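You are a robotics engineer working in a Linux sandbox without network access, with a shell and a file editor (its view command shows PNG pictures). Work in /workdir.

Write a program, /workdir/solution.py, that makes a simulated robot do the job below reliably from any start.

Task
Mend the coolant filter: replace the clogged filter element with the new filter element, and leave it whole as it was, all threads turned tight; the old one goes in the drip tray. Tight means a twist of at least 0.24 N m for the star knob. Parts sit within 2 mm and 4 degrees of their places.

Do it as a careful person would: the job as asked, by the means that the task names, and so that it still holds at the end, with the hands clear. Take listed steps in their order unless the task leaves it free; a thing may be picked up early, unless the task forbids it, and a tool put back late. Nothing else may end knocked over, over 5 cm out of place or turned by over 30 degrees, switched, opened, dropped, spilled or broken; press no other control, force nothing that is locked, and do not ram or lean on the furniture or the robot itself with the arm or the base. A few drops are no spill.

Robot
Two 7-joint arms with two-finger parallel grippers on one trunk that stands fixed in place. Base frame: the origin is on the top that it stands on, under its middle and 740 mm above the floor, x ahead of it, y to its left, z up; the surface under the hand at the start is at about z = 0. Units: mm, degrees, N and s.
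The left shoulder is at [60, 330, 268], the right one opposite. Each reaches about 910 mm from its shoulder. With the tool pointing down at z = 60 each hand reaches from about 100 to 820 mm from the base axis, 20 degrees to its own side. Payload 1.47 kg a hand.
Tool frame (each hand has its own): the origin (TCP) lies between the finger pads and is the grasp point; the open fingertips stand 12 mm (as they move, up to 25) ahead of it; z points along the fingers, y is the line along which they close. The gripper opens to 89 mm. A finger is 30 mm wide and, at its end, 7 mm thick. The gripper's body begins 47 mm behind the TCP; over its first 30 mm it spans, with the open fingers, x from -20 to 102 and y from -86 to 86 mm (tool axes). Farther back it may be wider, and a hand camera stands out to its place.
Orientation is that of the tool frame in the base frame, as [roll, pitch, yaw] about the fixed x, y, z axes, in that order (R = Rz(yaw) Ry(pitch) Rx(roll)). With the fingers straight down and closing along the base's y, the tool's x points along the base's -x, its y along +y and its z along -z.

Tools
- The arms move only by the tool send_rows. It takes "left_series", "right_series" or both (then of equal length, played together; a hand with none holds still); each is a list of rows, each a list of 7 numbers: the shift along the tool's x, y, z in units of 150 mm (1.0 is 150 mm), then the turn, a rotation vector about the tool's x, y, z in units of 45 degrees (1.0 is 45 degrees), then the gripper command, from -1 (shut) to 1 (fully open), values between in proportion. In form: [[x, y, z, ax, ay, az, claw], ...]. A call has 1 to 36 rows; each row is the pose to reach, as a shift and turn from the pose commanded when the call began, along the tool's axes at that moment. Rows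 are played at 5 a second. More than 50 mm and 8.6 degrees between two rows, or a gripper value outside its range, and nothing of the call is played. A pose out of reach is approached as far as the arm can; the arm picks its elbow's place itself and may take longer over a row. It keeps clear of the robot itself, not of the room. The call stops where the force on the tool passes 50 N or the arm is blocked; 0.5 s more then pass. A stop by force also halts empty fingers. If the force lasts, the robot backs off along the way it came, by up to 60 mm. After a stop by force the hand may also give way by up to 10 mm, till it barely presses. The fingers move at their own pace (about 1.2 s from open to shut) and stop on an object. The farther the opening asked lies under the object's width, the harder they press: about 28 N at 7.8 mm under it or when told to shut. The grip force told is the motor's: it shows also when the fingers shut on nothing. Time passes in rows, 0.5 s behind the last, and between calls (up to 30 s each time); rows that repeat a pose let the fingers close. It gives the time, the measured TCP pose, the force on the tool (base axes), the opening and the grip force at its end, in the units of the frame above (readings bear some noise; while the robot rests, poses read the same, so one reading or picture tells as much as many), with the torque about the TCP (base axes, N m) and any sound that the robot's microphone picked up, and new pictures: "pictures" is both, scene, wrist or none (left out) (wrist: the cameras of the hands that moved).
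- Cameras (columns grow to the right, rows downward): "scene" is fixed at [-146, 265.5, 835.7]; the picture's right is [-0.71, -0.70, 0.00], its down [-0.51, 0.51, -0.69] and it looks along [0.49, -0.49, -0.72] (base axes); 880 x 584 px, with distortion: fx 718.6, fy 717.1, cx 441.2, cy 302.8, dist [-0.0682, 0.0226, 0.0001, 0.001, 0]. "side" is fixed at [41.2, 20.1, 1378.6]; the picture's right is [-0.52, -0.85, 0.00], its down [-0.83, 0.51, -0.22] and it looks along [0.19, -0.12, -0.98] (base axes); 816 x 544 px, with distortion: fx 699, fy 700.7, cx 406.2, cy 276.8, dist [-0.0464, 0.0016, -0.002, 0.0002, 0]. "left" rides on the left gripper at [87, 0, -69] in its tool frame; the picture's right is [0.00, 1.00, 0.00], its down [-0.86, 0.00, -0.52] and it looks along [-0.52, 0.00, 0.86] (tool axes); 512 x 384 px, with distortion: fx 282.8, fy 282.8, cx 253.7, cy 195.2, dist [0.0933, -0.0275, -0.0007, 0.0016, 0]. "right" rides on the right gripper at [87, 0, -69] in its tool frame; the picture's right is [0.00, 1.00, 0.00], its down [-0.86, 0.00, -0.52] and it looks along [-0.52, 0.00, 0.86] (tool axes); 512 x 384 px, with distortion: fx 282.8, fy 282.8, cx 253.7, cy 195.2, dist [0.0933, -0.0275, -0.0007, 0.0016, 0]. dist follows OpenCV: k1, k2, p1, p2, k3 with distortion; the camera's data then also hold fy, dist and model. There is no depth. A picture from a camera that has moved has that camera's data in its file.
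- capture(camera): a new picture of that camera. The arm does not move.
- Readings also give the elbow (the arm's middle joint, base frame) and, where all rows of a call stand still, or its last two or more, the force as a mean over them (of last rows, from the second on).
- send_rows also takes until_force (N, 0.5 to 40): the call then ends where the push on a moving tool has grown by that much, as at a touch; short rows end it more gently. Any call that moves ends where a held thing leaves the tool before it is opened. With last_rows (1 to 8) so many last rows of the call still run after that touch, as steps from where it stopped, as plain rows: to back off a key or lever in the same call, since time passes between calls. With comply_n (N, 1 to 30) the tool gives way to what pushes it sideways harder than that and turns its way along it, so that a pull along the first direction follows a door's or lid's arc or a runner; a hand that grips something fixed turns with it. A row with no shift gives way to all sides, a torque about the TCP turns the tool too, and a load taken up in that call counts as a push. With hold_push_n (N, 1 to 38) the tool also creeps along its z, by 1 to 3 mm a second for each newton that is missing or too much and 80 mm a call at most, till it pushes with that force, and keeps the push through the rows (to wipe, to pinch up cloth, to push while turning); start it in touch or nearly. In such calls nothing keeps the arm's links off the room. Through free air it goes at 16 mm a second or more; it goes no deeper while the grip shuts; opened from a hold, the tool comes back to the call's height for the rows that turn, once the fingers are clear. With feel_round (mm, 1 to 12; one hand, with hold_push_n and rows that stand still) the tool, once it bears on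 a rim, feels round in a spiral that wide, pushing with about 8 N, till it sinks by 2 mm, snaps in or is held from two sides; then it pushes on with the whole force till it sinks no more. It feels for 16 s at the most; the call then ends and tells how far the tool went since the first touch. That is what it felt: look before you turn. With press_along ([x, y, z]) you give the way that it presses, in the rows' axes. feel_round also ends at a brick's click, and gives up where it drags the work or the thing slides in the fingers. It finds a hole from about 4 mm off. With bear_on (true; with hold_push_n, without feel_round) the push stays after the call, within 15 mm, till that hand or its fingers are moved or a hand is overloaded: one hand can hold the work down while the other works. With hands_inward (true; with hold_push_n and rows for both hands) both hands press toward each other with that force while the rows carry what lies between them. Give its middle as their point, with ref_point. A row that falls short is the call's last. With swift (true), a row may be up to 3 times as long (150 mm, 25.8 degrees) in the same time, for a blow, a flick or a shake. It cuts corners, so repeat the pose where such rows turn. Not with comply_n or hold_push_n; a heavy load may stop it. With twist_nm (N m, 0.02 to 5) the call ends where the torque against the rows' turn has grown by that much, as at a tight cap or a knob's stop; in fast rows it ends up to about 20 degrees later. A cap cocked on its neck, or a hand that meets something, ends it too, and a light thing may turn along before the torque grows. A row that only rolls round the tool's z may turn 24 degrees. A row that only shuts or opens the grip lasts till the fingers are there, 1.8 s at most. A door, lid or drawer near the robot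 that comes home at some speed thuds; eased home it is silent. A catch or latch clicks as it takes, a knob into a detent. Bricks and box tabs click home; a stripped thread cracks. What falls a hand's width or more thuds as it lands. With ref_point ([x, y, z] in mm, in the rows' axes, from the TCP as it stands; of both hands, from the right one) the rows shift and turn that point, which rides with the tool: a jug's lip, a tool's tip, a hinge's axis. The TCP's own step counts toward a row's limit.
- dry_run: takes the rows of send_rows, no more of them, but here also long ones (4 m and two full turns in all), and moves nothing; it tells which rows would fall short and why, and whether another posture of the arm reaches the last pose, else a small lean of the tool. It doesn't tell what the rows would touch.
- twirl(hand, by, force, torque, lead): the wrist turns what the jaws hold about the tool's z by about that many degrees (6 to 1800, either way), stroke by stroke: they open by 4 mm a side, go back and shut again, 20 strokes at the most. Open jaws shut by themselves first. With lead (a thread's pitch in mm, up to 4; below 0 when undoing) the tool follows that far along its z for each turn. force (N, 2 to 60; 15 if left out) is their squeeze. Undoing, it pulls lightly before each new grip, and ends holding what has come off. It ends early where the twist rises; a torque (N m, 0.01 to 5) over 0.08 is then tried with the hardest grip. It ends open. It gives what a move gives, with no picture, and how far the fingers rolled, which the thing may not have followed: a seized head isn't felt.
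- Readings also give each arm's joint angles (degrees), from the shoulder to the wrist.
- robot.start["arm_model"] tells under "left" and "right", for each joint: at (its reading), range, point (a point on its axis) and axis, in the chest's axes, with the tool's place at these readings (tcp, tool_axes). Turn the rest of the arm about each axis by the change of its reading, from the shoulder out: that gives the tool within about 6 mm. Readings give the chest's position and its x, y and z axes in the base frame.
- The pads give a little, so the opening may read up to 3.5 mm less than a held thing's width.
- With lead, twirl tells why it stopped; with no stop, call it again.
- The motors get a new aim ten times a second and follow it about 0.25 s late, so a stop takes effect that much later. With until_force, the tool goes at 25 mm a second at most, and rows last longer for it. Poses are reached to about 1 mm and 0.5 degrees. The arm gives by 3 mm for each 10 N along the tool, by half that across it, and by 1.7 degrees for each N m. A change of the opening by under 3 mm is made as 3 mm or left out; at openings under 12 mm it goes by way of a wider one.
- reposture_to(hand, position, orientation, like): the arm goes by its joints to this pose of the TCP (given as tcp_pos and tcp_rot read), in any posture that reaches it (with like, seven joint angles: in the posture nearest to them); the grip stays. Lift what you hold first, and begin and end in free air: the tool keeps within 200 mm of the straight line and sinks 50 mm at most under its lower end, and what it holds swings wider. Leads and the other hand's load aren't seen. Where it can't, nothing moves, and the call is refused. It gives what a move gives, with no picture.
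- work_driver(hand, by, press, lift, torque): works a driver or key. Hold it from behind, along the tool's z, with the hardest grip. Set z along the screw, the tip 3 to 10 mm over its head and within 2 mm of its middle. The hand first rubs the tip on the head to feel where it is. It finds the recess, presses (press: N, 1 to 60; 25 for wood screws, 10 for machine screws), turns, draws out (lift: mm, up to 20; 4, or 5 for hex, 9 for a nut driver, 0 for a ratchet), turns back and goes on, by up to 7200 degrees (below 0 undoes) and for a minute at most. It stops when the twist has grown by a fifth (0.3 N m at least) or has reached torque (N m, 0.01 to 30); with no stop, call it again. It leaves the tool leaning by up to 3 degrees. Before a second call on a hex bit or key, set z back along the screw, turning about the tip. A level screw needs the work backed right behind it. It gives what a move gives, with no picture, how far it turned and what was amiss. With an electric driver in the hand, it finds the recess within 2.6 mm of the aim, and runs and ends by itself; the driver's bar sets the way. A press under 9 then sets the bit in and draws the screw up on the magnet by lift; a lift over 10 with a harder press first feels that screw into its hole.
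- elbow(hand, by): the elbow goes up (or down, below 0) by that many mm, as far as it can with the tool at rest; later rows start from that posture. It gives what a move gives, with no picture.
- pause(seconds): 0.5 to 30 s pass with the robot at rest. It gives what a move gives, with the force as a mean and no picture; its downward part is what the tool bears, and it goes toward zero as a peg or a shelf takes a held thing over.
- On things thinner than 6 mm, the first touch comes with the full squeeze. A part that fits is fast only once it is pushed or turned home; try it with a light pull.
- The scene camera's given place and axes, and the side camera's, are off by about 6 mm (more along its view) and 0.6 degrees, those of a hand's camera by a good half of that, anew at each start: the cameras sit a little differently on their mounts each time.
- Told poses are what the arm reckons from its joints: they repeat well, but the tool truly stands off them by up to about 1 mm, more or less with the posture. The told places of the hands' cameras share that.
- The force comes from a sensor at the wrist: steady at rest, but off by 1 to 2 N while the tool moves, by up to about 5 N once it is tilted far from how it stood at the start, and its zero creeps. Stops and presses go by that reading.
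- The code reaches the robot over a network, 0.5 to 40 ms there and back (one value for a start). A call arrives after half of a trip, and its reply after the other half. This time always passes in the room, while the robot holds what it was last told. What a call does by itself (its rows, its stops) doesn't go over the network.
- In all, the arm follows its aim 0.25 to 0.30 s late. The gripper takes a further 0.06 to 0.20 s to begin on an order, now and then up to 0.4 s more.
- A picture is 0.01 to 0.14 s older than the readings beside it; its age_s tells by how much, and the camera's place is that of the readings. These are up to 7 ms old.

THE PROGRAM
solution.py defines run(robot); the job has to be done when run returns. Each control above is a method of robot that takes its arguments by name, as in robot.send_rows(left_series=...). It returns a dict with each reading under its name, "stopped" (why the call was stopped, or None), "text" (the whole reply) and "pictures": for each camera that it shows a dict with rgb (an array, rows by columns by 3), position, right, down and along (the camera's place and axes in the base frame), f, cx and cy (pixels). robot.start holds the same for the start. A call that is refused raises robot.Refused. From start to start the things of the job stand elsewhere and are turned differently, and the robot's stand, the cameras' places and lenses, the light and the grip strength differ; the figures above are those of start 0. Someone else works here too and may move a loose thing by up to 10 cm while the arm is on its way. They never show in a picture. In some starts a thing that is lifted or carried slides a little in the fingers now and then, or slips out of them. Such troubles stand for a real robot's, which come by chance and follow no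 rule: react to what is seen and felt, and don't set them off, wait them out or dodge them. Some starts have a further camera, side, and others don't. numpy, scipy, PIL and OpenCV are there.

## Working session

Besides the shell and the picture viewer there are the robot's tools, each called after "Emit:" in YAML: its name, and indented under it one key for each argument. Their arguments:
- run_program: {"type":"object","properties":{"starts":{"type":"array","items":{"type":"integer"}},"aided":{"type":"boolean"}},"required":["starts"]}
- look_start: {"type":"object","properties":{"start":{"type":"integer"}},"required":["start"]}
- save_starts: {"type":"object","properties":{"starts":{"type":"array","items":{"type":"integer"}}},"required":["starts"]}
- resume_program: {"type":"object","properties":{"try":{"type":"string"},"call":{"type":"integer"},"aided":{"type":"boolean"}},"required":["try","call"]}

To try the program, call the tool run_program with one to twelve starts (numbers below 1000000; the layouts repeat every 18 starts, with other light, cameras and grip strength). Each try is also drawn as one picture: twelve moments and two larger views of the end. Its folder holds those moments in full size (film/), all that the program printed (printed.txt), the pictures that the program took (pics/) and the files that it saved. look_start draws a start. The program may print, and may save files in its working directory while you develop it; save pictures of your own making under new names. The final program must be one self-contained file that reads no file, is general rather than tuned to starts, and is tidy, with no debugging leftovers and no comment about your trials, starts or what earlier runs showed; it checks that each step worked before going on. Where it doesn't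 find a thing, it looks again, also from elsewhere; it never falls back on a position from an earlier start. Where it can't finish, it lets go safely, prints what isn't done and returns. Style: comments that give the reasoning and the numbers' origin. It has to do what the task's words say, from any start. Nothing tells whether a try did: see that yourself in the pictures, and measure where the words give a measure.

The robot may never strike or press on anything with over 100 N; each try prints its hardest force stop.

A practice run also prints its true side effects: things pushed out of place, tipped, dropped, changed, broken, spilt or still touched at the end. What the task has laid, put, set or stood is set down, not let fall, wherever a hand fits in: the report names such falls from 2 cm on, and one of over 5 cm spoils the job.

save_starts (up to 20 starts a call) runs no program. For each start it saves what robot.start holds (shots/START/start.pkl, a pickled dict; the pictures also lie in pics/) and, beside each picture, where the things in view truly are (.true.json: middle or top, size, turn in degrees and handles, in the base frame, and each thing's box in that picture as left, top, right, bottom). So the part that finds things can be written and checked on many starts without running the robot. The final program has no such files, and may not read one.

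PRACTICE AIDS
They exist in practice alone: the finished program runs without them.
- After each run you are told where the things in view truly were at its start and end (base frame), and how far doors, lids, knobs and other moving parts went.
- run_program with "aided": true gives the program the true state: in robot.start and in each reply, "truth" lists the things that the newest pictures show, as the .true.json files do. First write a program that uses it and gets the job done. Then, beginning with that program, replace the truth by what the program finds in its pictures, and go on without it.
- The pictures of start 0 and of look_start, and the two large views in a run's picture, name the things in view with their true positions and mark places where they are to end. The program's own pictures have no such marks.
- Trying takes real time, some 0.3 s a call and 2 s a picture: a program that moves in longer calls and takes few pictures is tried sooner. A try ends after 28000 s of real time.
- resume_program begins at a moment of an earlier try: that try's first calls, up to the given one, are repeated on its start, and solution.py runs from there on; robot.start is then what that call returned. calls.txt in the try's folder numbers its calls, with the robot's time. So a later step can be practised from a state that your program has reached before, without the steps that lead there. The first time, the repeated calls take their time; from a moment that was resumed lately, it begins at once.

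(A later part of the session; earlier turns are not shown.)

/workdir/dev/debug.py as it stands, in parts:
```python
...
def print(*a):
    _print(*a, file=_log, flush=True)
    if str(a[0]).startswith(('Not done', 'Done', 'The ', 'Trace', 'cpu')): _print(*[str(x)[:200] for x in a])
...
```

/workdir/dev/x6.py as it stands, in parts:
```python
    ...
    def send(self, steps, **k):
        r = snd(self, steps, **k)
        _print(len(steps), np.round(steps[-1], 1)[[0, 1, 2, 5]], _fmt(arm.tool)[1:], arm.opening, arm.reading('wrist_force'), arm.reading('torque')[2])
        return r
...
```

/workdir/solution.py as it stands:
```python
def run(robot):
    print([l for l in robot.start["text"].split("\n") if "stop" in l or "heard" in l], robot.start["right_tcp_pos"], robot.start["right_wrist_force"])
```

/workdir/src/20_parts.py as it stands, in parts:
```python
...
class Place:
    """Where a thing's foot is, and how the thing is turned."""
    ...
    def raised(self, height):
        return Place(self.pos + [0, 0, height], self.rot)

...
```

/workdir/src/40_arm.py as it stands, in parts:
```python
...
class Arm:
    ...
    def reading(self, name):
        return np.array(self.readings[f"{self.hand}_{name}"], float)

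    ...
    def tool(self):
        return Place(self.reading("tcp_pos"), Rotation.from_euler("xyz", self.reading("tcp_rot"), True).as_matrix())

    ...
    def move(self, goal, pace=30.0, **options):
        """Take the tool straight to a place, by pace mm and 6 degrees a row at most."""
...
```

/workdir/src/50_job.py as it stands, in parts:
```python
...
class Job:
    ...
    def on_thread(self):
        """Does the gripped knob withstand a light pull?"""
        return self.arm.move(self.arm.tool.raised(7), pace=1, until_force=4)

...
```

Emit:
resume_program:
  try: "039_start2168"
  call: 324

```text
start 2168: the program ran to its end; ended at 575 s after 0 calls; force stops 1, the hardest at 50 N; side effects: cf knob is still touched; picture: runs/045_start2168/film.png
truly, at the start (base frame, mm): new filter element middle [290.0, -309.0, 28.0], turned -116.0 degrees; filter housing middle [347.0, -233.0, 71.0], turned -45.0 degrees; sealing collar middle [347.0, -233.0, 116.0], turned -45.0 degrees; star knob middle [347.0, -233.0, 132.0], turned -45.0 degrees; tray top [524.0, -274.0, 4.0], turned -67.0 degrees; leaflet middle [576.0, 0.0, 133.0], turned -48.0 degrees; drip tray middle [524.0, -274.0, 15.0], turned -67.0 degrees
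truly, at the end (base frame, mm): filter housing middle [347.0, -233.0, 71.0], turned -25.0 degrees; sealing collar middle [347.0, -234.0, 117.0], turned -45.0 degrees; star knob middle [347.0, -233.0, 139.0], turned -70.0 degrees; clogged filter element middle [524.0, -283.0, 32.0], turned -66.0 degrees; tray top [524.0, -274.0, 4.0], turned -67.0 degrees; drip tray middle [524.0, -274.0, 15.0], turned -67.0 degrees; leaflet middle [576.0, 0.0, 133.0], turned -48.0 degrees
['stops so far: 1, the hardest at 50 N', "stopped in row 4 (right hand): the force on the tool changed by as much as was asked; the commanded pose now lies on the row's line, as far along as the tool got"] [346.7, -233.2, 160.1] [-4.2, 2.8, 1.7]
```

Emit:
resume_program:
  try: "039_start2168"
  call: 313

```text
start 2168: the program ran to its end; ended at 558 s after 0 calls; force stops 0; side effects: none; picture: runs/046_start2168/film.png
truly, at the start (base frame, mm): new filter element middle [290.0, -309.0, 28.0], turned -116.0 degrees; filter housing middle [347.0, -233.0, 71.0], turned -45.0 degrees; sealing collar middle [347.0, -233.0, 116.0], turned -45.0 degrees; star knob middle [347.0, -233.0, 132.0], turned -45.0 degrees; tray top [524.0, -274.0, 4.0], turned -67.0 degrees; leaflet middle [576.0, 0.0, 133.0], turned -48.0 degrees; drip tray middle [524.0, -274.0, 15.0], turned -67.0 degrees
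truly, at the end (base frame, mm): filter housing middle [347.0, -233.0, 71.0], turned -25.0 degrees; sealing collar middle [347.0, -234.0, 117.0], turned -45.0 degrees; star knob middle [399.0, -100.0, 11.0], turned 0.0 degrees; clogged filter element middle [524.0, -283.0, 32.0], turned -66.0 degrees; tray top [524.0, -274.0, 4.0], turned -67.0 degrees; leaflet middle [576.0, 0.0, 133.0], turned -48.0 degrees; drip tray middle [524.0, -274.0, 15.0], turned -67.0 degrees
[] [400.5, -101.1, 30.9] [-0.3, 0.2, 0.4]
```

Emit:
resume_program:
  try: "039_start2168"
  call: 322

```text
start 2168: the program ran to its end; ended at 572 s after 0 calls; force stops 1, the hardest at 50 N; side effects: cf knob is still touched; picture: runs/047_start2168/film.png
truly, at the start (base frame, mm): new filter element middle [290.0, -309.0, 28.0], turned -116.0 degrees; filter housing middle [347.0, -233.0, 71.0], turned -45.0 degrees; sealing collar middle [347.0, -233.0, 116.0], turned -45.0 degrees; star knob middle [347.0, -233.0, 132.0], turned -45.0 degrees; tray top [524.0, -274.0, 4.0], turned -67.0 degrees; leaflet middle [576.0, 0.0, 133.0], turned -48.0 degrees; drip tray middle [524.0, -274.0, 15.0], turned -67.0 degrees
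truly, at the end (base frame, mm): filter housing middle [347.0, -233.0, 71.0], turned -25.0 degrees; sealing collar middle [347.0, -234.0, 117.0], turned -45.0 degrees; star knob middle [347.0, -233.0, 139.0], turned -11.0 degrees; clogged filter element middle [524.0, -283.0, 32.0], turned -66.0 degrees; tray top [524.0, -274.0, 4.0], turned -67.0 degrees; drip tray middle [524.0, -274.0, 15.0], turned -67.0 degrees; leaflet middle [576.0, 0.0, 133.0], turned -48.0 degrees
['stops so far: 1, the hardest at 50 N', "stopped in row 3 (right hand): the force on the tool changed by as much as was asked; the commanded pose now lies on the row's line, as far along as the tool got"] [346.7, -234.0, 160.4] [-3.9, 3.2, 1.8]
```

Emit:
resume_program:
  try: "039_start2168"
  call: 321

```text
start 2168: the program ran to its end; ended at 571 s after 0 calls; force stops 1, the hardest at 50 N; side effects: cf knob is still touched; picture: runs/048_start2168/film.png
truly, at the start (base frame, mm): new filter element middle [290.0, -309.0, 28.0], turned -116.0 degrees; filter housing middle [347.0, -233.0, 71.0], turned -45.0 degrees; sealing collar middle [347.0, -233.0, 116.0], turned -45.0 degrees; star knob middle [347.0, -233.0, 132.0], turned -45.0 degrees; tray top [524.0, -274.0, 4.0], turned -67.0 degrees; leaflet middle [576.0, 0.0, 133.0], turned -48.0 degrees; drip tray middle [524.0, -274.0, 15.0], turned -67.0 degrees
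truly, at the end (base frame, mm): filter housing middle [347.0, -233.0, 71.0], turned -25.0 degrees; sealing collar middle [347.0, -234.0, 117.0], turned -45.0 degrees; star knob middle [347.0, -233.0, 139.0], turned -11.0 degrees; clogged filter element middle [524.0, -283.0, 32.0], turned -66.0 degrees; tray top [524.0, -274.0, 4.0], turned -67.0 degrees; drip tray middle [524.0, -274.0, 15.0], turned -67.0 degrees; leaflet middle [576.0, 0.0, 133.0], turned -48.0 degrees
['stops so far: 1, the hardest at 50 N', 'stopped in row 9 (right hand): the force on the tool passed its limit at 50 N (the readings are from after the stop); the commanded pose is now the measured one'] [346.7, -234.0, 160.5] [-3.2, 2.8, 1.4]
```

```bash
cd /workdir && grep -l "force on the tool passed" runs/*/log.txt | tr '\n' ' '; cat src/*.py > solution.py; cat >> solution.py <<'EOF'

def run(robot):
    np.set_printoptions(precision=1, suppress=True)
    job = Job(robot); arm = job.arm; arm.asked = 0
    top = arm.tool; print(top.pos, top.yaw)
    def stops(): return [l[13:] for l in arm.readings["text"].split("\n") if "stops so far" in l]
    for pace in (1.5, 0.5):
      for dx, dy in ((0, 0), (1, 0), (2, 0), (3, 0), (-1, 0), (-2, 0), (-3, 0), (0, 1), (0, 2), (0, 3), (0, -1), (0, -2), (1.5, -1.5), (-1.5, -1.5), (-1.5, 1.5), (1.5, 1.5)):
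        t = Place(top.pos + [dx, dy, 0], top.rot)
        arm.move(t.raised(-2)); arm.move(t.raised(-6), pace=2); arm.move(t.raised(-6))
        s = arm.move(t.raised(-16), pace=pace, until_force=3)
        p, f = arm.tool.pos - top.pos, arm.reading("wrist_force")
        held = bool(job.on_thread()); n = 0
        while held and job.on_thread() and n < 5:
            arm.send([[0, 0, 0, 0, 0, -5], [0, 0, 0, 0, 0, -10]]); n += 1
        print(pace, dx, dy, p, f, 'HARD' if 'passed' in str(s) else '', stops(), 'held' if held else '', n, arm.opening)
EOF
```

```text
runs/021_start108/log.txt 
```

Emit:
resume_program:
  try: "039_start2168"
  call: 320

```text
start 2168: the program ran to its end; ended at 1030 s after 404 calls; force stops 2, the hardest at 52 N; side effects: cf knob is still touched; picture: runs/049_start2168/film.png
truly, at the start (base frame, mm): new filter element middle [290.0, -309.0, 28.0], turned -116.0 degrees; filter housing middle [347.0, -233.0, 71.0], turned -45.0 degrees; sealing collar middle [347.0, -233.0, 116.0], turned -45.0 degrees; star knob middle [347.0, -233.0, 132.0], turned -45.0 degrees; tray top [524.0, -274.0, 4.0], turned -67.0 degrees; leaflet middle [576.0, 0.0, 133.0], turned -48.0 degrees; drip tray middle [524.0, -274.0, 15.0], turned -67.0 degrees
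truly, at the end (base frame, mm): filter housing middle [347.0, -233.0, 71.0], turned -25.0 degrees; sealing collar middle [347.0, -234.0, 117.0], turned -45.0 degrees; star knob middle [347.0, -233.0, 139.0], turned -140.0 degrees; clogged filter element middle [524.0, -283.0, 32.0], turned -66.0 degrees; tray top [524.0, -274.0, 4.0], turned -67.0 degrees; drip tray middle [524.0, -274.0, 15.0], turned -67.0 degrees; leaflet middle [576.0, 0.0, 133.0], turned -48.0 degrees
[ 348.  -235.3  170.4] 19.699999999999996
1.5 0 0 [ -0.7   1.7 -11.7] [-1.   4.4  0. ]  [] held 2 34.3
1.5 1 0 [ -0.1   2.  -11.7] [-4.   3.5  1.1]  [] held 2 34.8
1.5 2 0 [  0.    1.7 -12. ] [-4.4  3.7  1.2]  [] held 2 34.8
1.5 3 0 [  3.2  -0.3 -11.6] [-0.8  0.1  1. ]  []  0 34.8
1.5 -1 0 [ 0.2  1.6 -9.4] [0.3 2.2 0.6]  [] held 0 34.8
1.5 -2 0 [-1.3  0.9 -9.8] [-0.1  0.9 -0.2]  []  0 34.8
1.5 -3 0 [ -2.1   1.  -10.1] [-0.3  3.2  0.3]  [] held 5 37.5
1.5 0 1 [ -1.7   1.4 -10.5] [-2.4  1.1 -0.4]  [] held 3 37.3
1.5 0 2 [ -0.2   2.  -10.2] [0.3 0.5 0.2]  [] held 5 34.3
1.5 0 3 [ -0.2   1.8 -10.4] [ 0.  -0.1 -0.2]  [] held 5 34.3
1.5 0 -1 [ 0.4 -0.6 -9.3] [-0.4  0.   0.8]  []  0 34.3
1.5 0 -2 [ 0.  -1.7 -9.4] [-0.6  0.1  0.7]  []  0 34.3
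1.5 1.5 -1.5 [ 1.4 -1.6 -9.4] [-0.5  0.2  0.5]  []  0 34.3
1.5 -1.5 -1.5 [-1.3 -0.6 -9.5] [-0.6  0.3  0.8]  []  0 34.3
1.5 -1.5 1.5 [-0.7  1.7 -9.8] [ 3.3  1.1 -0.2]  [] held 0 34.3
1.5 1.5 1.5 [ -0.4   2.  -10. ] [-3.6  0.1  1.7]  [] held 5 38.1
0.5 0 0 [-1.   1.6 -7.7] [-1.1  1.4 -0.6]  [] held 5 34.8
0.5 1 0 [-0.8  1.5 -7.8] [-1.   0.9 -0.2]  [] held 5 34.8
0.5 2 0 [-0.7  1.6 -7.8] [-0.7  0.3 -0.3]  [] held 5 34.8
0.5 3 0 [-0.6  1.7 -7.8] [-1.2  0.7 -0.2]  [] held 5 34.8
0.5 -1 0 [-0.9  1.5 -7.9] [-0.9  0.4  0. ]  [] held 5 34.8
0.5 -2 0 [-1.   1.6 -7.9] [-0.2  0.9  0. ]  [] held 5 34.3
0.5 -3 0 [-1.1  1.7 -7.9] [-0.5 -1.1  0.4]  [' 1, the hardest at 52 N'] held 5 34.3
0.5 0 1 [-0.9  1.7 -7.9] [-1.1  0.3 -0.3]  [' 1, the hardest at 52 N'] held 5 34.8
0.5 0 2 [-0.8  1.7 -8. ] [-4.9 -1.  -4.2]  [' 1, the hardest at 52 N'] held 5 34.3
0.5 0 3 [-0.8  1.7 -8. ] [-1.4 -0.6 -0.7]  [' 1, the hardest at 52 N'] held 5 34.3
0.5 0 -1 [-0.8  1.6 -8. ] [-0.7  1.4  0. ]  [' 1, the hardest at 52 N'] held 5 34.3
0.5 0 -2 [-0.8  1.6 -8. ] [-0.5  1.1  0.2]  [' 1, the hardest at 52 N'] held 5 34.8
0.5 1.5 -1.5 [-0.7  1.6 -8. ] [-0.9  1.5  0.2]  [' 1, the hardest at 52 N'] held 5 34.8
0.5 -1.5 -1.5 [-0.8  1.5 -8.1] [-0.3  0.5  0.7]  [' 2, the hardest at 52 N'] held 5 34.8
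0.5 -1.5 1.5 [-0.9  1.7 -8.2] [ 2.8  4.1 -2. ]  [' 2, the hardest at 52 N'] held 5 34.3
0.5 1.5 1.5 [-0.5  1.8 -8.2] [ 0.7  0.6 -0.2]  [' 2, the hardest at 52 N'] held 5 34.8
```

```bash
cd /workdir; ls; cat build.sh; ./build.sh final; cmp solution.py old/final_v4b.py && echo same; wc -l solution.py; ls runs 2>/dev/null | tail
```

```text
build.sh
dev
montage.py
old
pics
runs
shots
show.py
solution.py
src
start0
v
#!/bin/bash
# build.sh [final|extra files]
cd /workdir
if [ "$1" = final ]; then cat src/*.py > solution.py; else cat src/*.py dev/debug.py "$@" > solution.py; fi
python3 -c "import ast;ast.parse(open('solution.py').read())" && wc -l solution.py
1556 solution.py
same
1556 solution.py
040_start2168
041_start2168
042_start2168
043_start2168
044_start2168
045_start2168
046_start2168
047_start2168
048_start2168
049_start2168
```

```bash
cd /workdir; cat src/10_head.py src/20_parts.py
```

```text
"""Replace the element of the coolant filter.

The filter is a stack on one tie rod: element, pressure plate, housing, sealing
collar, star knob.  The right hand takes it apart from the top, parks each part
on a free patch of the bench, stands the clogged element in the drip tray, and
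builds the stack up again round the new one.  Units: mm, degrees, N.
"""
from contextlib import suppress
from dataclasses import dataclass
from itertools import chain, product

import cv2
import numpy as np
from scipy.optimize import least_squares, minimize
from scipy.spatial import ConvexHull
from scipy.spatial.distance import cdist
from scipy.spatial.transform import Rotation


class Trouble(Exception):
    """A step did not work."""


class NoRoom(Trouble):
    """The arm can't get to a place without touching something."""


class Lost(Trouble):
    """The part has slipped, or isn't where it should be, and has to be sought."""


def unit(angle):
    return np.array([np.cos(np.radians(angle)), np.sin(np.radians(angle))])


def bearing(v):
    return float(np.degrees(np.arctan2(v[1], v[0])))


def wrap(angle, period=360):
    return (angle + period / 2) % period - period / 2


def turn(vector):
    """Rotation matrix of a rotation vector in degrees."""
    return cv2.Rodrigues(np.radians(np.asarray(vector, float)))[0]


def spin(angle):
    return turn([0, 0, angle])


def at(xy, z):
    return np.array([xy[0], xy[1], z], float)


def ring(radius, z, lobes=0.0):
    """72 points on a level circle; with lobes, on the knob's six-pointed star."""
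    a = np.radians(np.arange(0, 360, 5))
    r = radius - lobes * (1 - np.cos(6 * a)) / 2
    return np.c_[r * np.cos(a), r * np.sin(a), np.full(len(a), z)]


def drum(radius, bottom, top, lobes=0.0):
    return np.r_[ring(radius, bottom, lobes), ring(radius, top, lobes)]


def box(half_x, half_y, bottom, top):
    return np.array([[x, y, z] for x in (-half_x, half_x) for y in (-half_y, half_y) for z in (bottom, top)], float)


# ------------------------------------------------------------------ the things

@dataclass(frozen=True, eq=False)
class Part:
    name: str
    colour: str
    mark: np.ndarray     # the piece of that colour by which it is measured while upright
    pieces: tuple        # convex bodies that make it up, the widest first; its foot is at the origin
    width: float         # across the place where it is gripped
    grip: float          # the TCP's height over its foot when it is gripped
    seat: float          # the height of its foot in the whole filter
    rights: float        # let go at this tilt, its weight still pulls it upright
    rests: tuple = (0, 90, 180)     # the tilts at which it can lie on a flat top
    reversible: bool = False

    @property
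    def solid(self):
        return np.concatenate(self.pieces)

    @property
    def radius(self):
        return self.solid[:, 0].max()

    @property
    def height(self):
        return self.solid[:, 2].max()

    @property
    def middle(self):
        return np.array([0, 0, self.height / 2])


# Sizes are those of the filter's parts.  The fingertips stand 21 to 25 mm ahead
# of the TCP, so each grip height leaves them a few mm over what lies under the
# gripped piece.  The tilts are some 12 degrees short of tipping over.
KNOB = Part("star knob", "black", drum(19.7, 10.5, 21.8, 3.4), (drum(18.5, 10.5, 21.8), drum(9, 0, 10.5)), 35, 31, 121, 20,
            (0, 50, 90, 180))
COLLAR = Part("sealing collar", "red", drum(11.1, 0.3, 8.6), (drum(11, 0, 9),), 22, 27, 112, 50, reversible=True)
HOUSING = Part("filter housing", "blue", drum(28.8, 0, 81.3), (drum(29, 0, 82),), 58, 78, 30, 20)
PLATE = Part("pressure plate", "yellow", np.r_[drum(19.1, 0, 3), ring(9, 13.7)], (drum(19, 0, 3), drum(9, 3, 14)), 18, 31, 92, 64,
             (0, 90, 132, 180))
OLD = Part("clogged element", "dark", drum(21, 0, 55.7), (drum(21, 0, 56),), 42, 60, 36, 20, reversible=True)
NEW = Part("new element", "green", drum(21, 52.5, 55.7), (drum(21, 0, 56),), 42, 60, 36, 20, reversible=True)

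ROD_TOP = 128
PITCH = 1.25
BASE_PLATE = box(46.5, 68.3, 0, 6)
# What stays fixed, as upright blocks (half lengths, rounding, height): base
# plate, pipe fittings, spigot, core tube, tie rod.
FIXTURE = (((46, 68), 0, 6), ((0, 52), 12, 30), ((0, 0), 34, 36), ((0, 0), 13, 82), ((0, 0), 4, ROD_TOP))
TRAY = box(55, 70, 0, 30)
TRAY_FLOOR = 4
# The robot's trunk as balls (centre, radius): a foot, a bracket, and a pole that leans back.
TRUNK = np.array([(0, 0, 30, 55), (45, 0, 95, 38)] + [(-16 * k, 0, 100 + 60 * k, 42) for k in range(11)], float)

# The leaflet is a board of 420 x 300 mm that leans back at 60 degrees on a
# stand 190 mm deep.  Its coloured drawings serve as landmarks: colour, mm to
# the left of the board's middle, mm up the board.
LEAFLET = np.array([[x, y, z] for x, z in ((-97, 0), (62, 266), (98, 266), (98, 0)) for y in range(-210, 211, 30)], float)
DRAWINGS = (("blue", -151, 215), ("blue", -186, 258), ("blue", -51, 76), ("blue", -152, 78),
            ("red", 150, 74), ("red", 116, 124), ("yellow", -50, 202), ("yellow", -85, 257),
            ("green", 51, 226), ("green", 16, 264))


@dataclass
class Place:
    """Where a thing's foot is, and how the thing is turned."""
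    pos: np.ndarray
    rot: np.ndarray

    @property
    def xy(self):
        return self.pos[:2]

    @property
    def yaw(self):
        return bearing(self.rot[:, 0])

    @property
    def tilt(self):
        return float(np.degrees(np.arccos(np.clip(self.rot[2, 2], -1, 1))))

    @property
    def upright(self):
        return self.tilt < 0.01

    def outward(self, points):
        return points @ self.rot.T + self.pos

    def inward(self, points):
        return (points - self.pos) @ self.rot

    def inverse(self):
        return Place(-self.pos @ self.rot, self.rot.T)

    def raised(self, height):
        return Place(self.pos + [0, 0, height], self.rot)

    def __mul__(self, other):
        return Place(self.outward(other.pos), self.rot @ other.rot)


def standing(xy, z=0.0, yaw=0.0):
    return Place(at(xy, z), spin(yaw))


def within(place, corners, point, margin=0.0):
    """Does a point lie over a box's ground plan?"""
    return bool(place and (np.abs(place.inward(point)[:2]) < corners[-1, :2] + margin).all())


def leaflet_gap(leaflet, points):
    """Distance of points from the wedge that the leaflet and its stand fill."""
    x, y, z = np.moveaxis(leaflet.inward(points), -1, 0)
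    return np.max([np.abs(y) - 210, z * 0.5 - (x + 92) * 0.866, z - 266, x - 98], axis=0)
```

```bash
cd /workdir; cat src/30_vision.py
```

```text
# ---------------------------------------------------------------------- seeing

FAR = 3000  # a pixel coordinate well off any picture


class View:
    """A picture with its camera's place; mount corrects that (shift in mm, turn in degrees)."""

    def __init__(self, picture, mount=np.zeros(6)):
        self.picture = picture
        self.hidden = np.zeros(picture["rgb"].shape[:2], np.uint8)
        self.lens = np.array([[picture["f"], 0, picture["cx"]],
                              [0, picture.get("fy", picture["f"]), picture["cy"]], [0, 0, 1]])
        self.dist = np.array(picture.get("dist", np.zeros(5)), float)
        self.remount(mount)
        # The brighter half of any picture is bench, wall or arm, all nearly
        # grey: scaling it to one value takes out brightness and colour cast.
        rgb = picture["rgb"].astype(np.float32)
        light = rgb.sum(2)
        self.rgb = rgb * (np.float32([180, 177, 162]) / np.median(rgb[light >= np.median(light)], axis=0))
        self.darkness = np.full(self.hidden.shape, 85, np.float32)
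        self.trust = np.ones(self.hidden.shape, np.float32)
        self.tints = {}

    def remount(self, mount):
        axes = np.array([self.picture[k] for k in ("right", "down", "along")], float).T
        self.camera = Place(np.array(self.picture["position"], float) + axes @ mount[:3], axes @ turn(mount[3:]))

    def project(self, points):
        """Pixels of points; those behind the camera or far outside its view land off the picture."""
        x, y, z = self.camera.inward(np.atleast_2d(points)).T
        x, y = x / np.maximum(z, 1), y / np.maximum(z, 1)
        k1, k2, p1, p2, k3 = self.dist
        r2 = x * x + y * y
        near = np.minimum(r2, 1.6)
        scale = 1 + near * (k1 + near * (k2 + near * k3))
        u = x * scale + 2 * p1 * x * y + p2 * (near + 2 * x * x)
        v = y * scale + 2 * p2 * x * y + p1 * (near + 2 * y * y)
        pixels = np.c_[u, v] * np.diag(self.lens)[:2] + self.lens[:2, 2]
        return np.where((z > 1)[:, None], np.clip(pixels, -FAR, FAR), -FAR)

    def ground(self, pixel, z):
        """The point at height z that a pixel shows."""
        flat = cv2.undistortPoints(np.float64([[pixel]]), self.lens, self.dist).ravel()
        ray = self.camera.rot @ [flat[0], flat[1], 1]
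        return self.camera.pos + ray * (z - self.camera.pos[2]) / min(ray[2], -1e-3)

    def tint(self, colour):
        """For each pixel: by how much it passes the limit for this colour.

        Hue is judged by contrasts between channels, which shade leaves alone.
        Each limit lies midway between the part and whatever comes nearest to
        it: the blue-grey base plate, the old element's dull cap, the bench.
        Shadows are as dark as the black knob, but they take on the bench's yellow.
        """
        if colour not in self.tints:
            r, g, b = cv2.split(cv2.GaussianBlur(self.rgb, (0, 0), 0.7))

            def over(first, second):
                return (first - second) / (first + second + 14)

            value = np.maximum(np.maximum(r, g), b)
            dark, warm = np.minimum(over(self.darkness, value), 0.15 - over(b, r)), over(g, b)
            black = dark - np.clip(4 * (warm - 0.02), 0, 0.33)
            self.tints = {"blue": over(b, r) - 0.2, "green": over(g, np.maximum(r, b)) - 0.13,
                          "red": over(r, g) - 0.26, "yellow": np.minimum(warm - 0.26, 0.28 - over(r, g)),
                          "dark": np.minimum(dark, 0.36 - warm), "black": np.minimum(black, 0.3 - warm),
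                          "slate": over(85, value) + over(b, r) + 0.08}
        return self.tints[colour]

    def mask(self, colour):
        return (self.tint(colour) > 0) & (self.hidden == 0)

    def cover(self, *bodies):
        """The pixels inside the outlines of convex bodies."""
        image = np.zeros_like(self.hidden)
        for points in bodies:
            pixels = self.project(points)
            pixels = pixels[np.abs(pixels).max(1) < FAR]
            if len(pixels) > 2:
                cv2.fillConvexPoly(image, cv2.convexHull(np.int32(pixels * 16)), 1, shift=4)
        return image > 0

    def hide(self, points):
        self.hidden[self.cover(points)] = 1

    def discount(self, points):
        """In front of this body, which is dark itself, only what is a third darker still counts as dark, and counts less."""
        region = cv2.dilate(np.uint8(self.cover(points)), np.ones((5, 5), np.uint8)) > 0
        values = self.rgb[region & (self.hidden == 0)].max(1)
        if len(values) > 50:
            self.darkness[region], self.trust[region] = min(85, 0.67 * np.percentile(values, 60)), 0.25
            self.tints = {}

    def bridge(self, colour):
        """Give a colour also to what lies between its patches, up to 90 pixels apart: an element's length from close by."""
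        _, labels, stats, _ = cv2.connectedComponentsWithStats(np.uint8(self.mask(colour)))
        patches = np.uint8((labels > 0) & (stats[labels, cv2.CC_STAT_AREA] >= 12))
        count, groups = cv2.connectedComponents(cv2.dilate(patches, np.ones((91, 91), np.uint8)))
        for i in range(1, count):
            cv2.fillConvexPoly(self.tints[colour], cv2.convexHull(cv2.findNonZero(patches * (groups == i))), 1)

    def shown(self, pixels):
        """Which pixels lie in the picture and are not hidden."""
        return sample(1 - self.hidden.astype(np.float32), pixels) > 0.99

    def match(self, points, colour):
        """How well a body's outline and the patch of its colour there overlap (0 to 1), and how much of it shows."""
        whole = cv2.contourArea(cv2.convexHull(np.float32(self.project(points))))
        inside = self.cover(points) & (self.hidden == 0)
        if whole < 20 or inside.sum() < 20:
            return 0.0, 0.0
        reach = 2 * int(1 + 0.2 * np.sqrt(whole)) + 1
        around = cv2.dilate(np.uint8(inside), np.ones((reach, reach), np.uint8)) > 0
        patch = self.mask(colour) & around
        return (patch & inside).sum() / (patch | inside).sum(), inside.sum() / whole


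def sample(image, pixels):
    grid = np.float32(pixels).reshape(-1, 2)
    rows = np.zeros((-(-len(grid) // 1000) * 1000, 2), np.float32)   # remap takes 32767 a row at most
    rows[:len(grid)] = grid
    values = cv2.remap(image, rows.reshape(-1, 1000, 2), None, cv2.INTER_LINEAR)
    return values.reshape(len(rows), *image.shape[2:])[:len(grid)].reshape(*np.shape(pixels)[:-1], *image.shape[2:])


def find_leaflet(views):
    """Let the drawings vote for the leaflet's place on a 5 mm grid; None where too few agree."""
    x, y = np.meshgrid(np.arange(-100, 1000, 5.0), np.arange(-700, 800, 5.0), indexing="ij")
    plans = []
    for colour, _, up in DRAWINGS:
        points = np.c_[x.ravel(), y.ravel(), np.full(x.size, 3 + 0.866 * up)]
        seen = [sample(np.float32(v.mask(colour)), v.project(points)).reshape(x.shape) for v in views]
        # Blurring by 8 mm allows for the cameras' errors; the cap keeps one big patch from outvoting the rest.
        plans.append(sum(np.minimum(cv2.GaussianBlur(s, (0, 0), 1.6), 0.25) for s in seen))
    best = (0, 0, None)
    for yaw in range(-90, 91, 2):
        votes = []
        for plan, (_, left, up) in zip(plans, DRAWINGS):
            dx, dy = spin(yaw)[:2, :2] @ [0.5 * up - 91, left] / 5
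            votes.append(cv2.warpAffine(plan, np.float32([[1, 0, -dy], [0, 1, -dx]]), plan.shape[::-1]))
        total = np.sqrt(votes).sum(0)
        i = np.unravel_index(total.argmax(), total.shape)
        if total[i] > best[0]:
            best = (total[i], sum(v[i] > 0.08 for v in votes), standing((x[i], y[i]), 0, yaw))
    return best[2] if best[1] >= 7 else None


def sightings(views, shape, colour, z, allowed):
    """Patches of a colour that have the outline of an upright body at height z, as (match, xy), best first."""
    found = []
    middle = (shape[:, 2].min() + shape[:, 2].max()) / 2
    for view in views:
        count, _, stats, centres = cv2.connectedComponentsWithStats(np.uint8(view.mask(colour)))
        for i in range(1, count):
            xy = view.ground(centres[i], z + middle)[:2]
            if stats[i, cv2.CC_STAT_AREA] >= 25 and np.abs(xy).max() < 1100 and allowed(view, at(xy, z + middle)):
                match, shown = view.match(shape + at(xy, z), colour)
                found.append((match * min(1, shown), xy))
    return sorted(found, key=lambda f: -f[0])


def find_tray(views, allowed):
    """Fit the tray's box to the largest yellow patches; gives (match, place)."""
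    best = (0, None)
    for _, xy in sightings(views, ring(62, 15), "yellow", 0, allowed)[:2]:
        def match(x):
            fits = [v.match(standing(x[:2], 0, x[2]).outward(TRAY), "yellow") for v in views]
            return max(m * min(1, s / 0.7) for m, s in fits)

        guess = max((np.r_[xy, yaw] for yaw in range(0, 180, 30)), key=match)
        for step in (16, 16, 8, 8, 4, 2):
            for axis in np.eye(3):
                guess = max((guess, guess + step * axis, guess - step * axis), key=match)
        best = max(best, (match(guess), standing(guess[:2], 0, guess[2])), key=lambda b: b[0])
    return best


def height_on_rod(views, part, xy):
    """The height of a part's foot, if it is on the rod that stands at xy."""
    def match(z):
        return np.mean([view.match(part.mark + at(xy, z), part.colour)[0] for view in views])

    z = max(range(int(part.seat) - 6, ROD_TOP + 6, 2), key=match)
    return z if match(z) > 0.55 else None


def find_pose(views, part, xy, floor):
    """How a part lies near xy, from its silhouettes seen from several sides; gives (match, place).

    floor(point) is the height of what it would rest on.
    """
    size, sights = np.hypot(part.radius, part.height / 2), []
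    for view in views:
        patch = view.cover(drum(size + 15, 0, 2 * size + 6) + at(xy, 0)) & view.mask(part.colour)
        if patch.sum() > 30:
            sights.append((view, patch, view.trust * (view.hidden == 0)))
    if len(sights) < 2:
        return 0.0, None

    def place(x):
        """x: its middle, how far it floats over the floor, its tilt and the bearing of that."""
        rot = spin(x[4]) @ turn([0, x[3], 0])
        low = (part.solid @ rot[2]).min()
        return Place(at(x[:2] - (rot @ part.middle)[:2], floor(at(x, 0)) + x[2] - low), rot)

    def misfit(x):
        pose, matches = place(x), []
        for view, patch, trust in sights:
            inside = view.cover(*(pose.outward(piece) for piece in part.pieces))
            matches.append(trust[inside & patch].sum() / trust[inside | patch].sum())
        # To float, or to lean on something, is possible but unlikely.
        return 0.002 * x[2] ** 2 + min(0.004 * np.abs(np.subtract(part.rests, pose.tilt)).min(), 0.05) - np.mean(matches)

    middle = np.mean([view.ground(np.argwhere(patch).mean(0)[::-1], size / 2)[:2] for view, patch, _ in sights], axis=0)
    fits = []
    for tilt in (*part.rests, 25, 70, 115, 155):
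        x = min((np.r_[middle, 0, tilt, way] for way in range(0, 360, 30)), key=misfit)
        for scale in (1, 0.4):
            simplex = x + scale * np.r_[np.zeros((1, 5)), np.diag([8, 8, 3, 15, 30])]
            x = minimize(misfit, x, method="Nelder-Mead", options={"initial_simplex": simplex, "maxfev": 70}).x
        fits.append((-misfit(x), place(x)))
    match, pose = max(fits, key=lambda f: f[0])
    flipped = pose * Place(2 * part.middle, turn([0, 180, 0]))
    if part is HOUSING:
        # Its outline is the same either way round, but only its closed end shows the rod's hole.
        top, foot = (hole_contrast(views, end) for end in (pose, flipped))
        pose = pose if top > foot else flipped
    return match, flipped if part.reversible and pose.tilt > 90 else pose


def hole_contrast(views, place):
    """How much the middle of the housing's top differs from the ring round it; a middling value if it faces no camera."""
    contrasts = []
    for view in views:
        sight = place.inward(view.camera.pos) - 2 * HOUSING.middle
        hole, around = (view.project(place.outward(ring(radius, HOUSING.height))) for radius in (2, 12))
        if sight[2] > 0.35 * np.linalg.norm(sight) and view.shown(around).all():
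            inner, outer = sample(view.rgb, hole).mean(0), np.median(sample(view.rgb, around), axis=0)
            contrasts.append(np.abs(inner - outer).sum() / outer.sum())
    return np.mean(contrasts) if contrasts else 0.15


def outline(view, shape, place):
    """Points of a body that lie on its outline in a view, with the outline's outward normals."""
    if shape is KNOB.mark:
        # The star is not convex: flanks that face the camera show their lower edge, the others their upper one.
        lower, upper = np.split(shape, 2)
        outward = np.cross(np.roll(lower, -1, 0) - np.roll(lower, 1, 0), [0, 0, 0.1])
        facing = ((place.inward(view.camera.pos) - lower) * outward).sum(1) > 0
        points = np.where(facing[:, None], lower, upper)
        here, ahead, out = (view.project(place.outward(points + d)) for d in (0, np.cross([0, 0, 1], outward), outward))
        normals = (ahead - here)[:, ::-1] * [1, -1]
        normals *= np.sign((normals * (out - here)).sum(1, keepdims=True))
        return points, normals / (np.linalg.norm(normals, axis=1, keepdims=True) + 1e-9)
    pixels = view.project(place.outward(shape))
    hull = ConvexHull(pixels, qhull_options="QJ").vertices
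    points, normals = [], []
    for i, j in zip(hull, np.roll(hull, -1)):
        along = pixels[j] - pixels[i]
        length = np.hypot(*along)
        # A long stretch is a true edge only on a box or up a cylinder's side; elsewhere it bridges a hollow.
        true_edge = len(shape) == 8 or np.hypot(*(shape[j] - shape[i])[:2]) < 2.6
        if length > 0.05 and true_edge:
            n = int(min(length, 600) / 4) + 1
            points += [shape[i] + (shape[j] - shape[i]) * (k + 0.5) / n for k in range(n)]
            normals += [np.array([along[1], -along[0]]) / length] * n
    return np.reshape(points, (-1, 3)), np.reshape(normals, (-1, 2))


def edges(view, shape, place, colour, reach):
    """Seek a body's outline within reach pixels: the points found, their normals and pixels, and how many were sought."""
    points, normals = outline(view, shape, place)
    if len(points) == 0:
        return points, normals, normals, 0
    steps = np.arange(-reach - 4, reach + 4.1, 0.5)
    lines = view.project(place.outward(points))[:, None] + steps[:, None] * normals[:, None]
    tint, rgb = np.clip(sample(view.tint(colour), lines), -0.4, 0.3), sample(view.rgb, lines)
    shown = view.shown(lines)
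    keep, pixels = [], []
    for i in range(len(points)):
        # The steepest fall of the tint, from a value near the limit or over it.
        drop = (tint[i, 5:-11] - tint[i, 11:-5]) * (tint[i, 4:-12] > -0.15)
        k = 8 + int(np.argmax(drop * (1 - 0.3 * np.abs(steps[8:-8]) / reach)))
        if drop[k - 8] < 0.09 or not shown[i, k - 6:k + 7].all():
            continue
        # The edge lies where the colour is halfway from that inside to that outside.
        inner, outer = rgb[i, k - 6:k - 3].mean(0), rgb[i, k + 4:k + 7].mean(0)
        mix = (rgb[i, k - 4:k + 5] - outer) @ (inner - outer) / max(((inner - outer) ** 2).sum(), 1)
        keep.append(i)
        pixels.append(lines[i, k] + normals[i] * 0.5 * (np.clip(mix, -0.1, 1.1).sum() - 4.5))
    return points[keep], normals[keep], np.reshape(pixels, (-1, 2)), shown[:, len(steps) // 2].sum()


def fit(scene, start, spread, reaches=(8, 4, 2), first=None):
    """Fit parameters to outlines.

    scene(x) lists (view, shape, place, colour) for the parameters x; spread
    says how far each is expected to lie from start.  Gives x and the share of
    the visible outline that ends within a pixel of an edge.
    """
    start = np.array(start, float)
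    x = start if first is None else first
    for reach in reaches:
        found = [edges(*item, reach) for item in scene(x)]
        if sum(len(f[0]) for f in found) < 10:
            return x, 0.0

        def misses(y):
            return np.concatenate([((view.project(place.outward(points)) - pixels) * normals).sum(1)
                                   for (view, _, place, _), (points, normals, pixels, _) in zip(scene(y), found)])

        def costs(y):
            # Cauchy's loss, so that edges of other things count for little.
            miss = misses(y) / (0.2 * reach)
            return np.r_[np.sign(miss) * np.sqrt(np.log1p(miss ** 2)), 2 * (y - start) / spread]

        x = least_squares(costs, x, max_nfev=12).x
    return x, (np.abs(misses(x)) < 1).sum() / max(sum(f[3] for f in found), 20)
```

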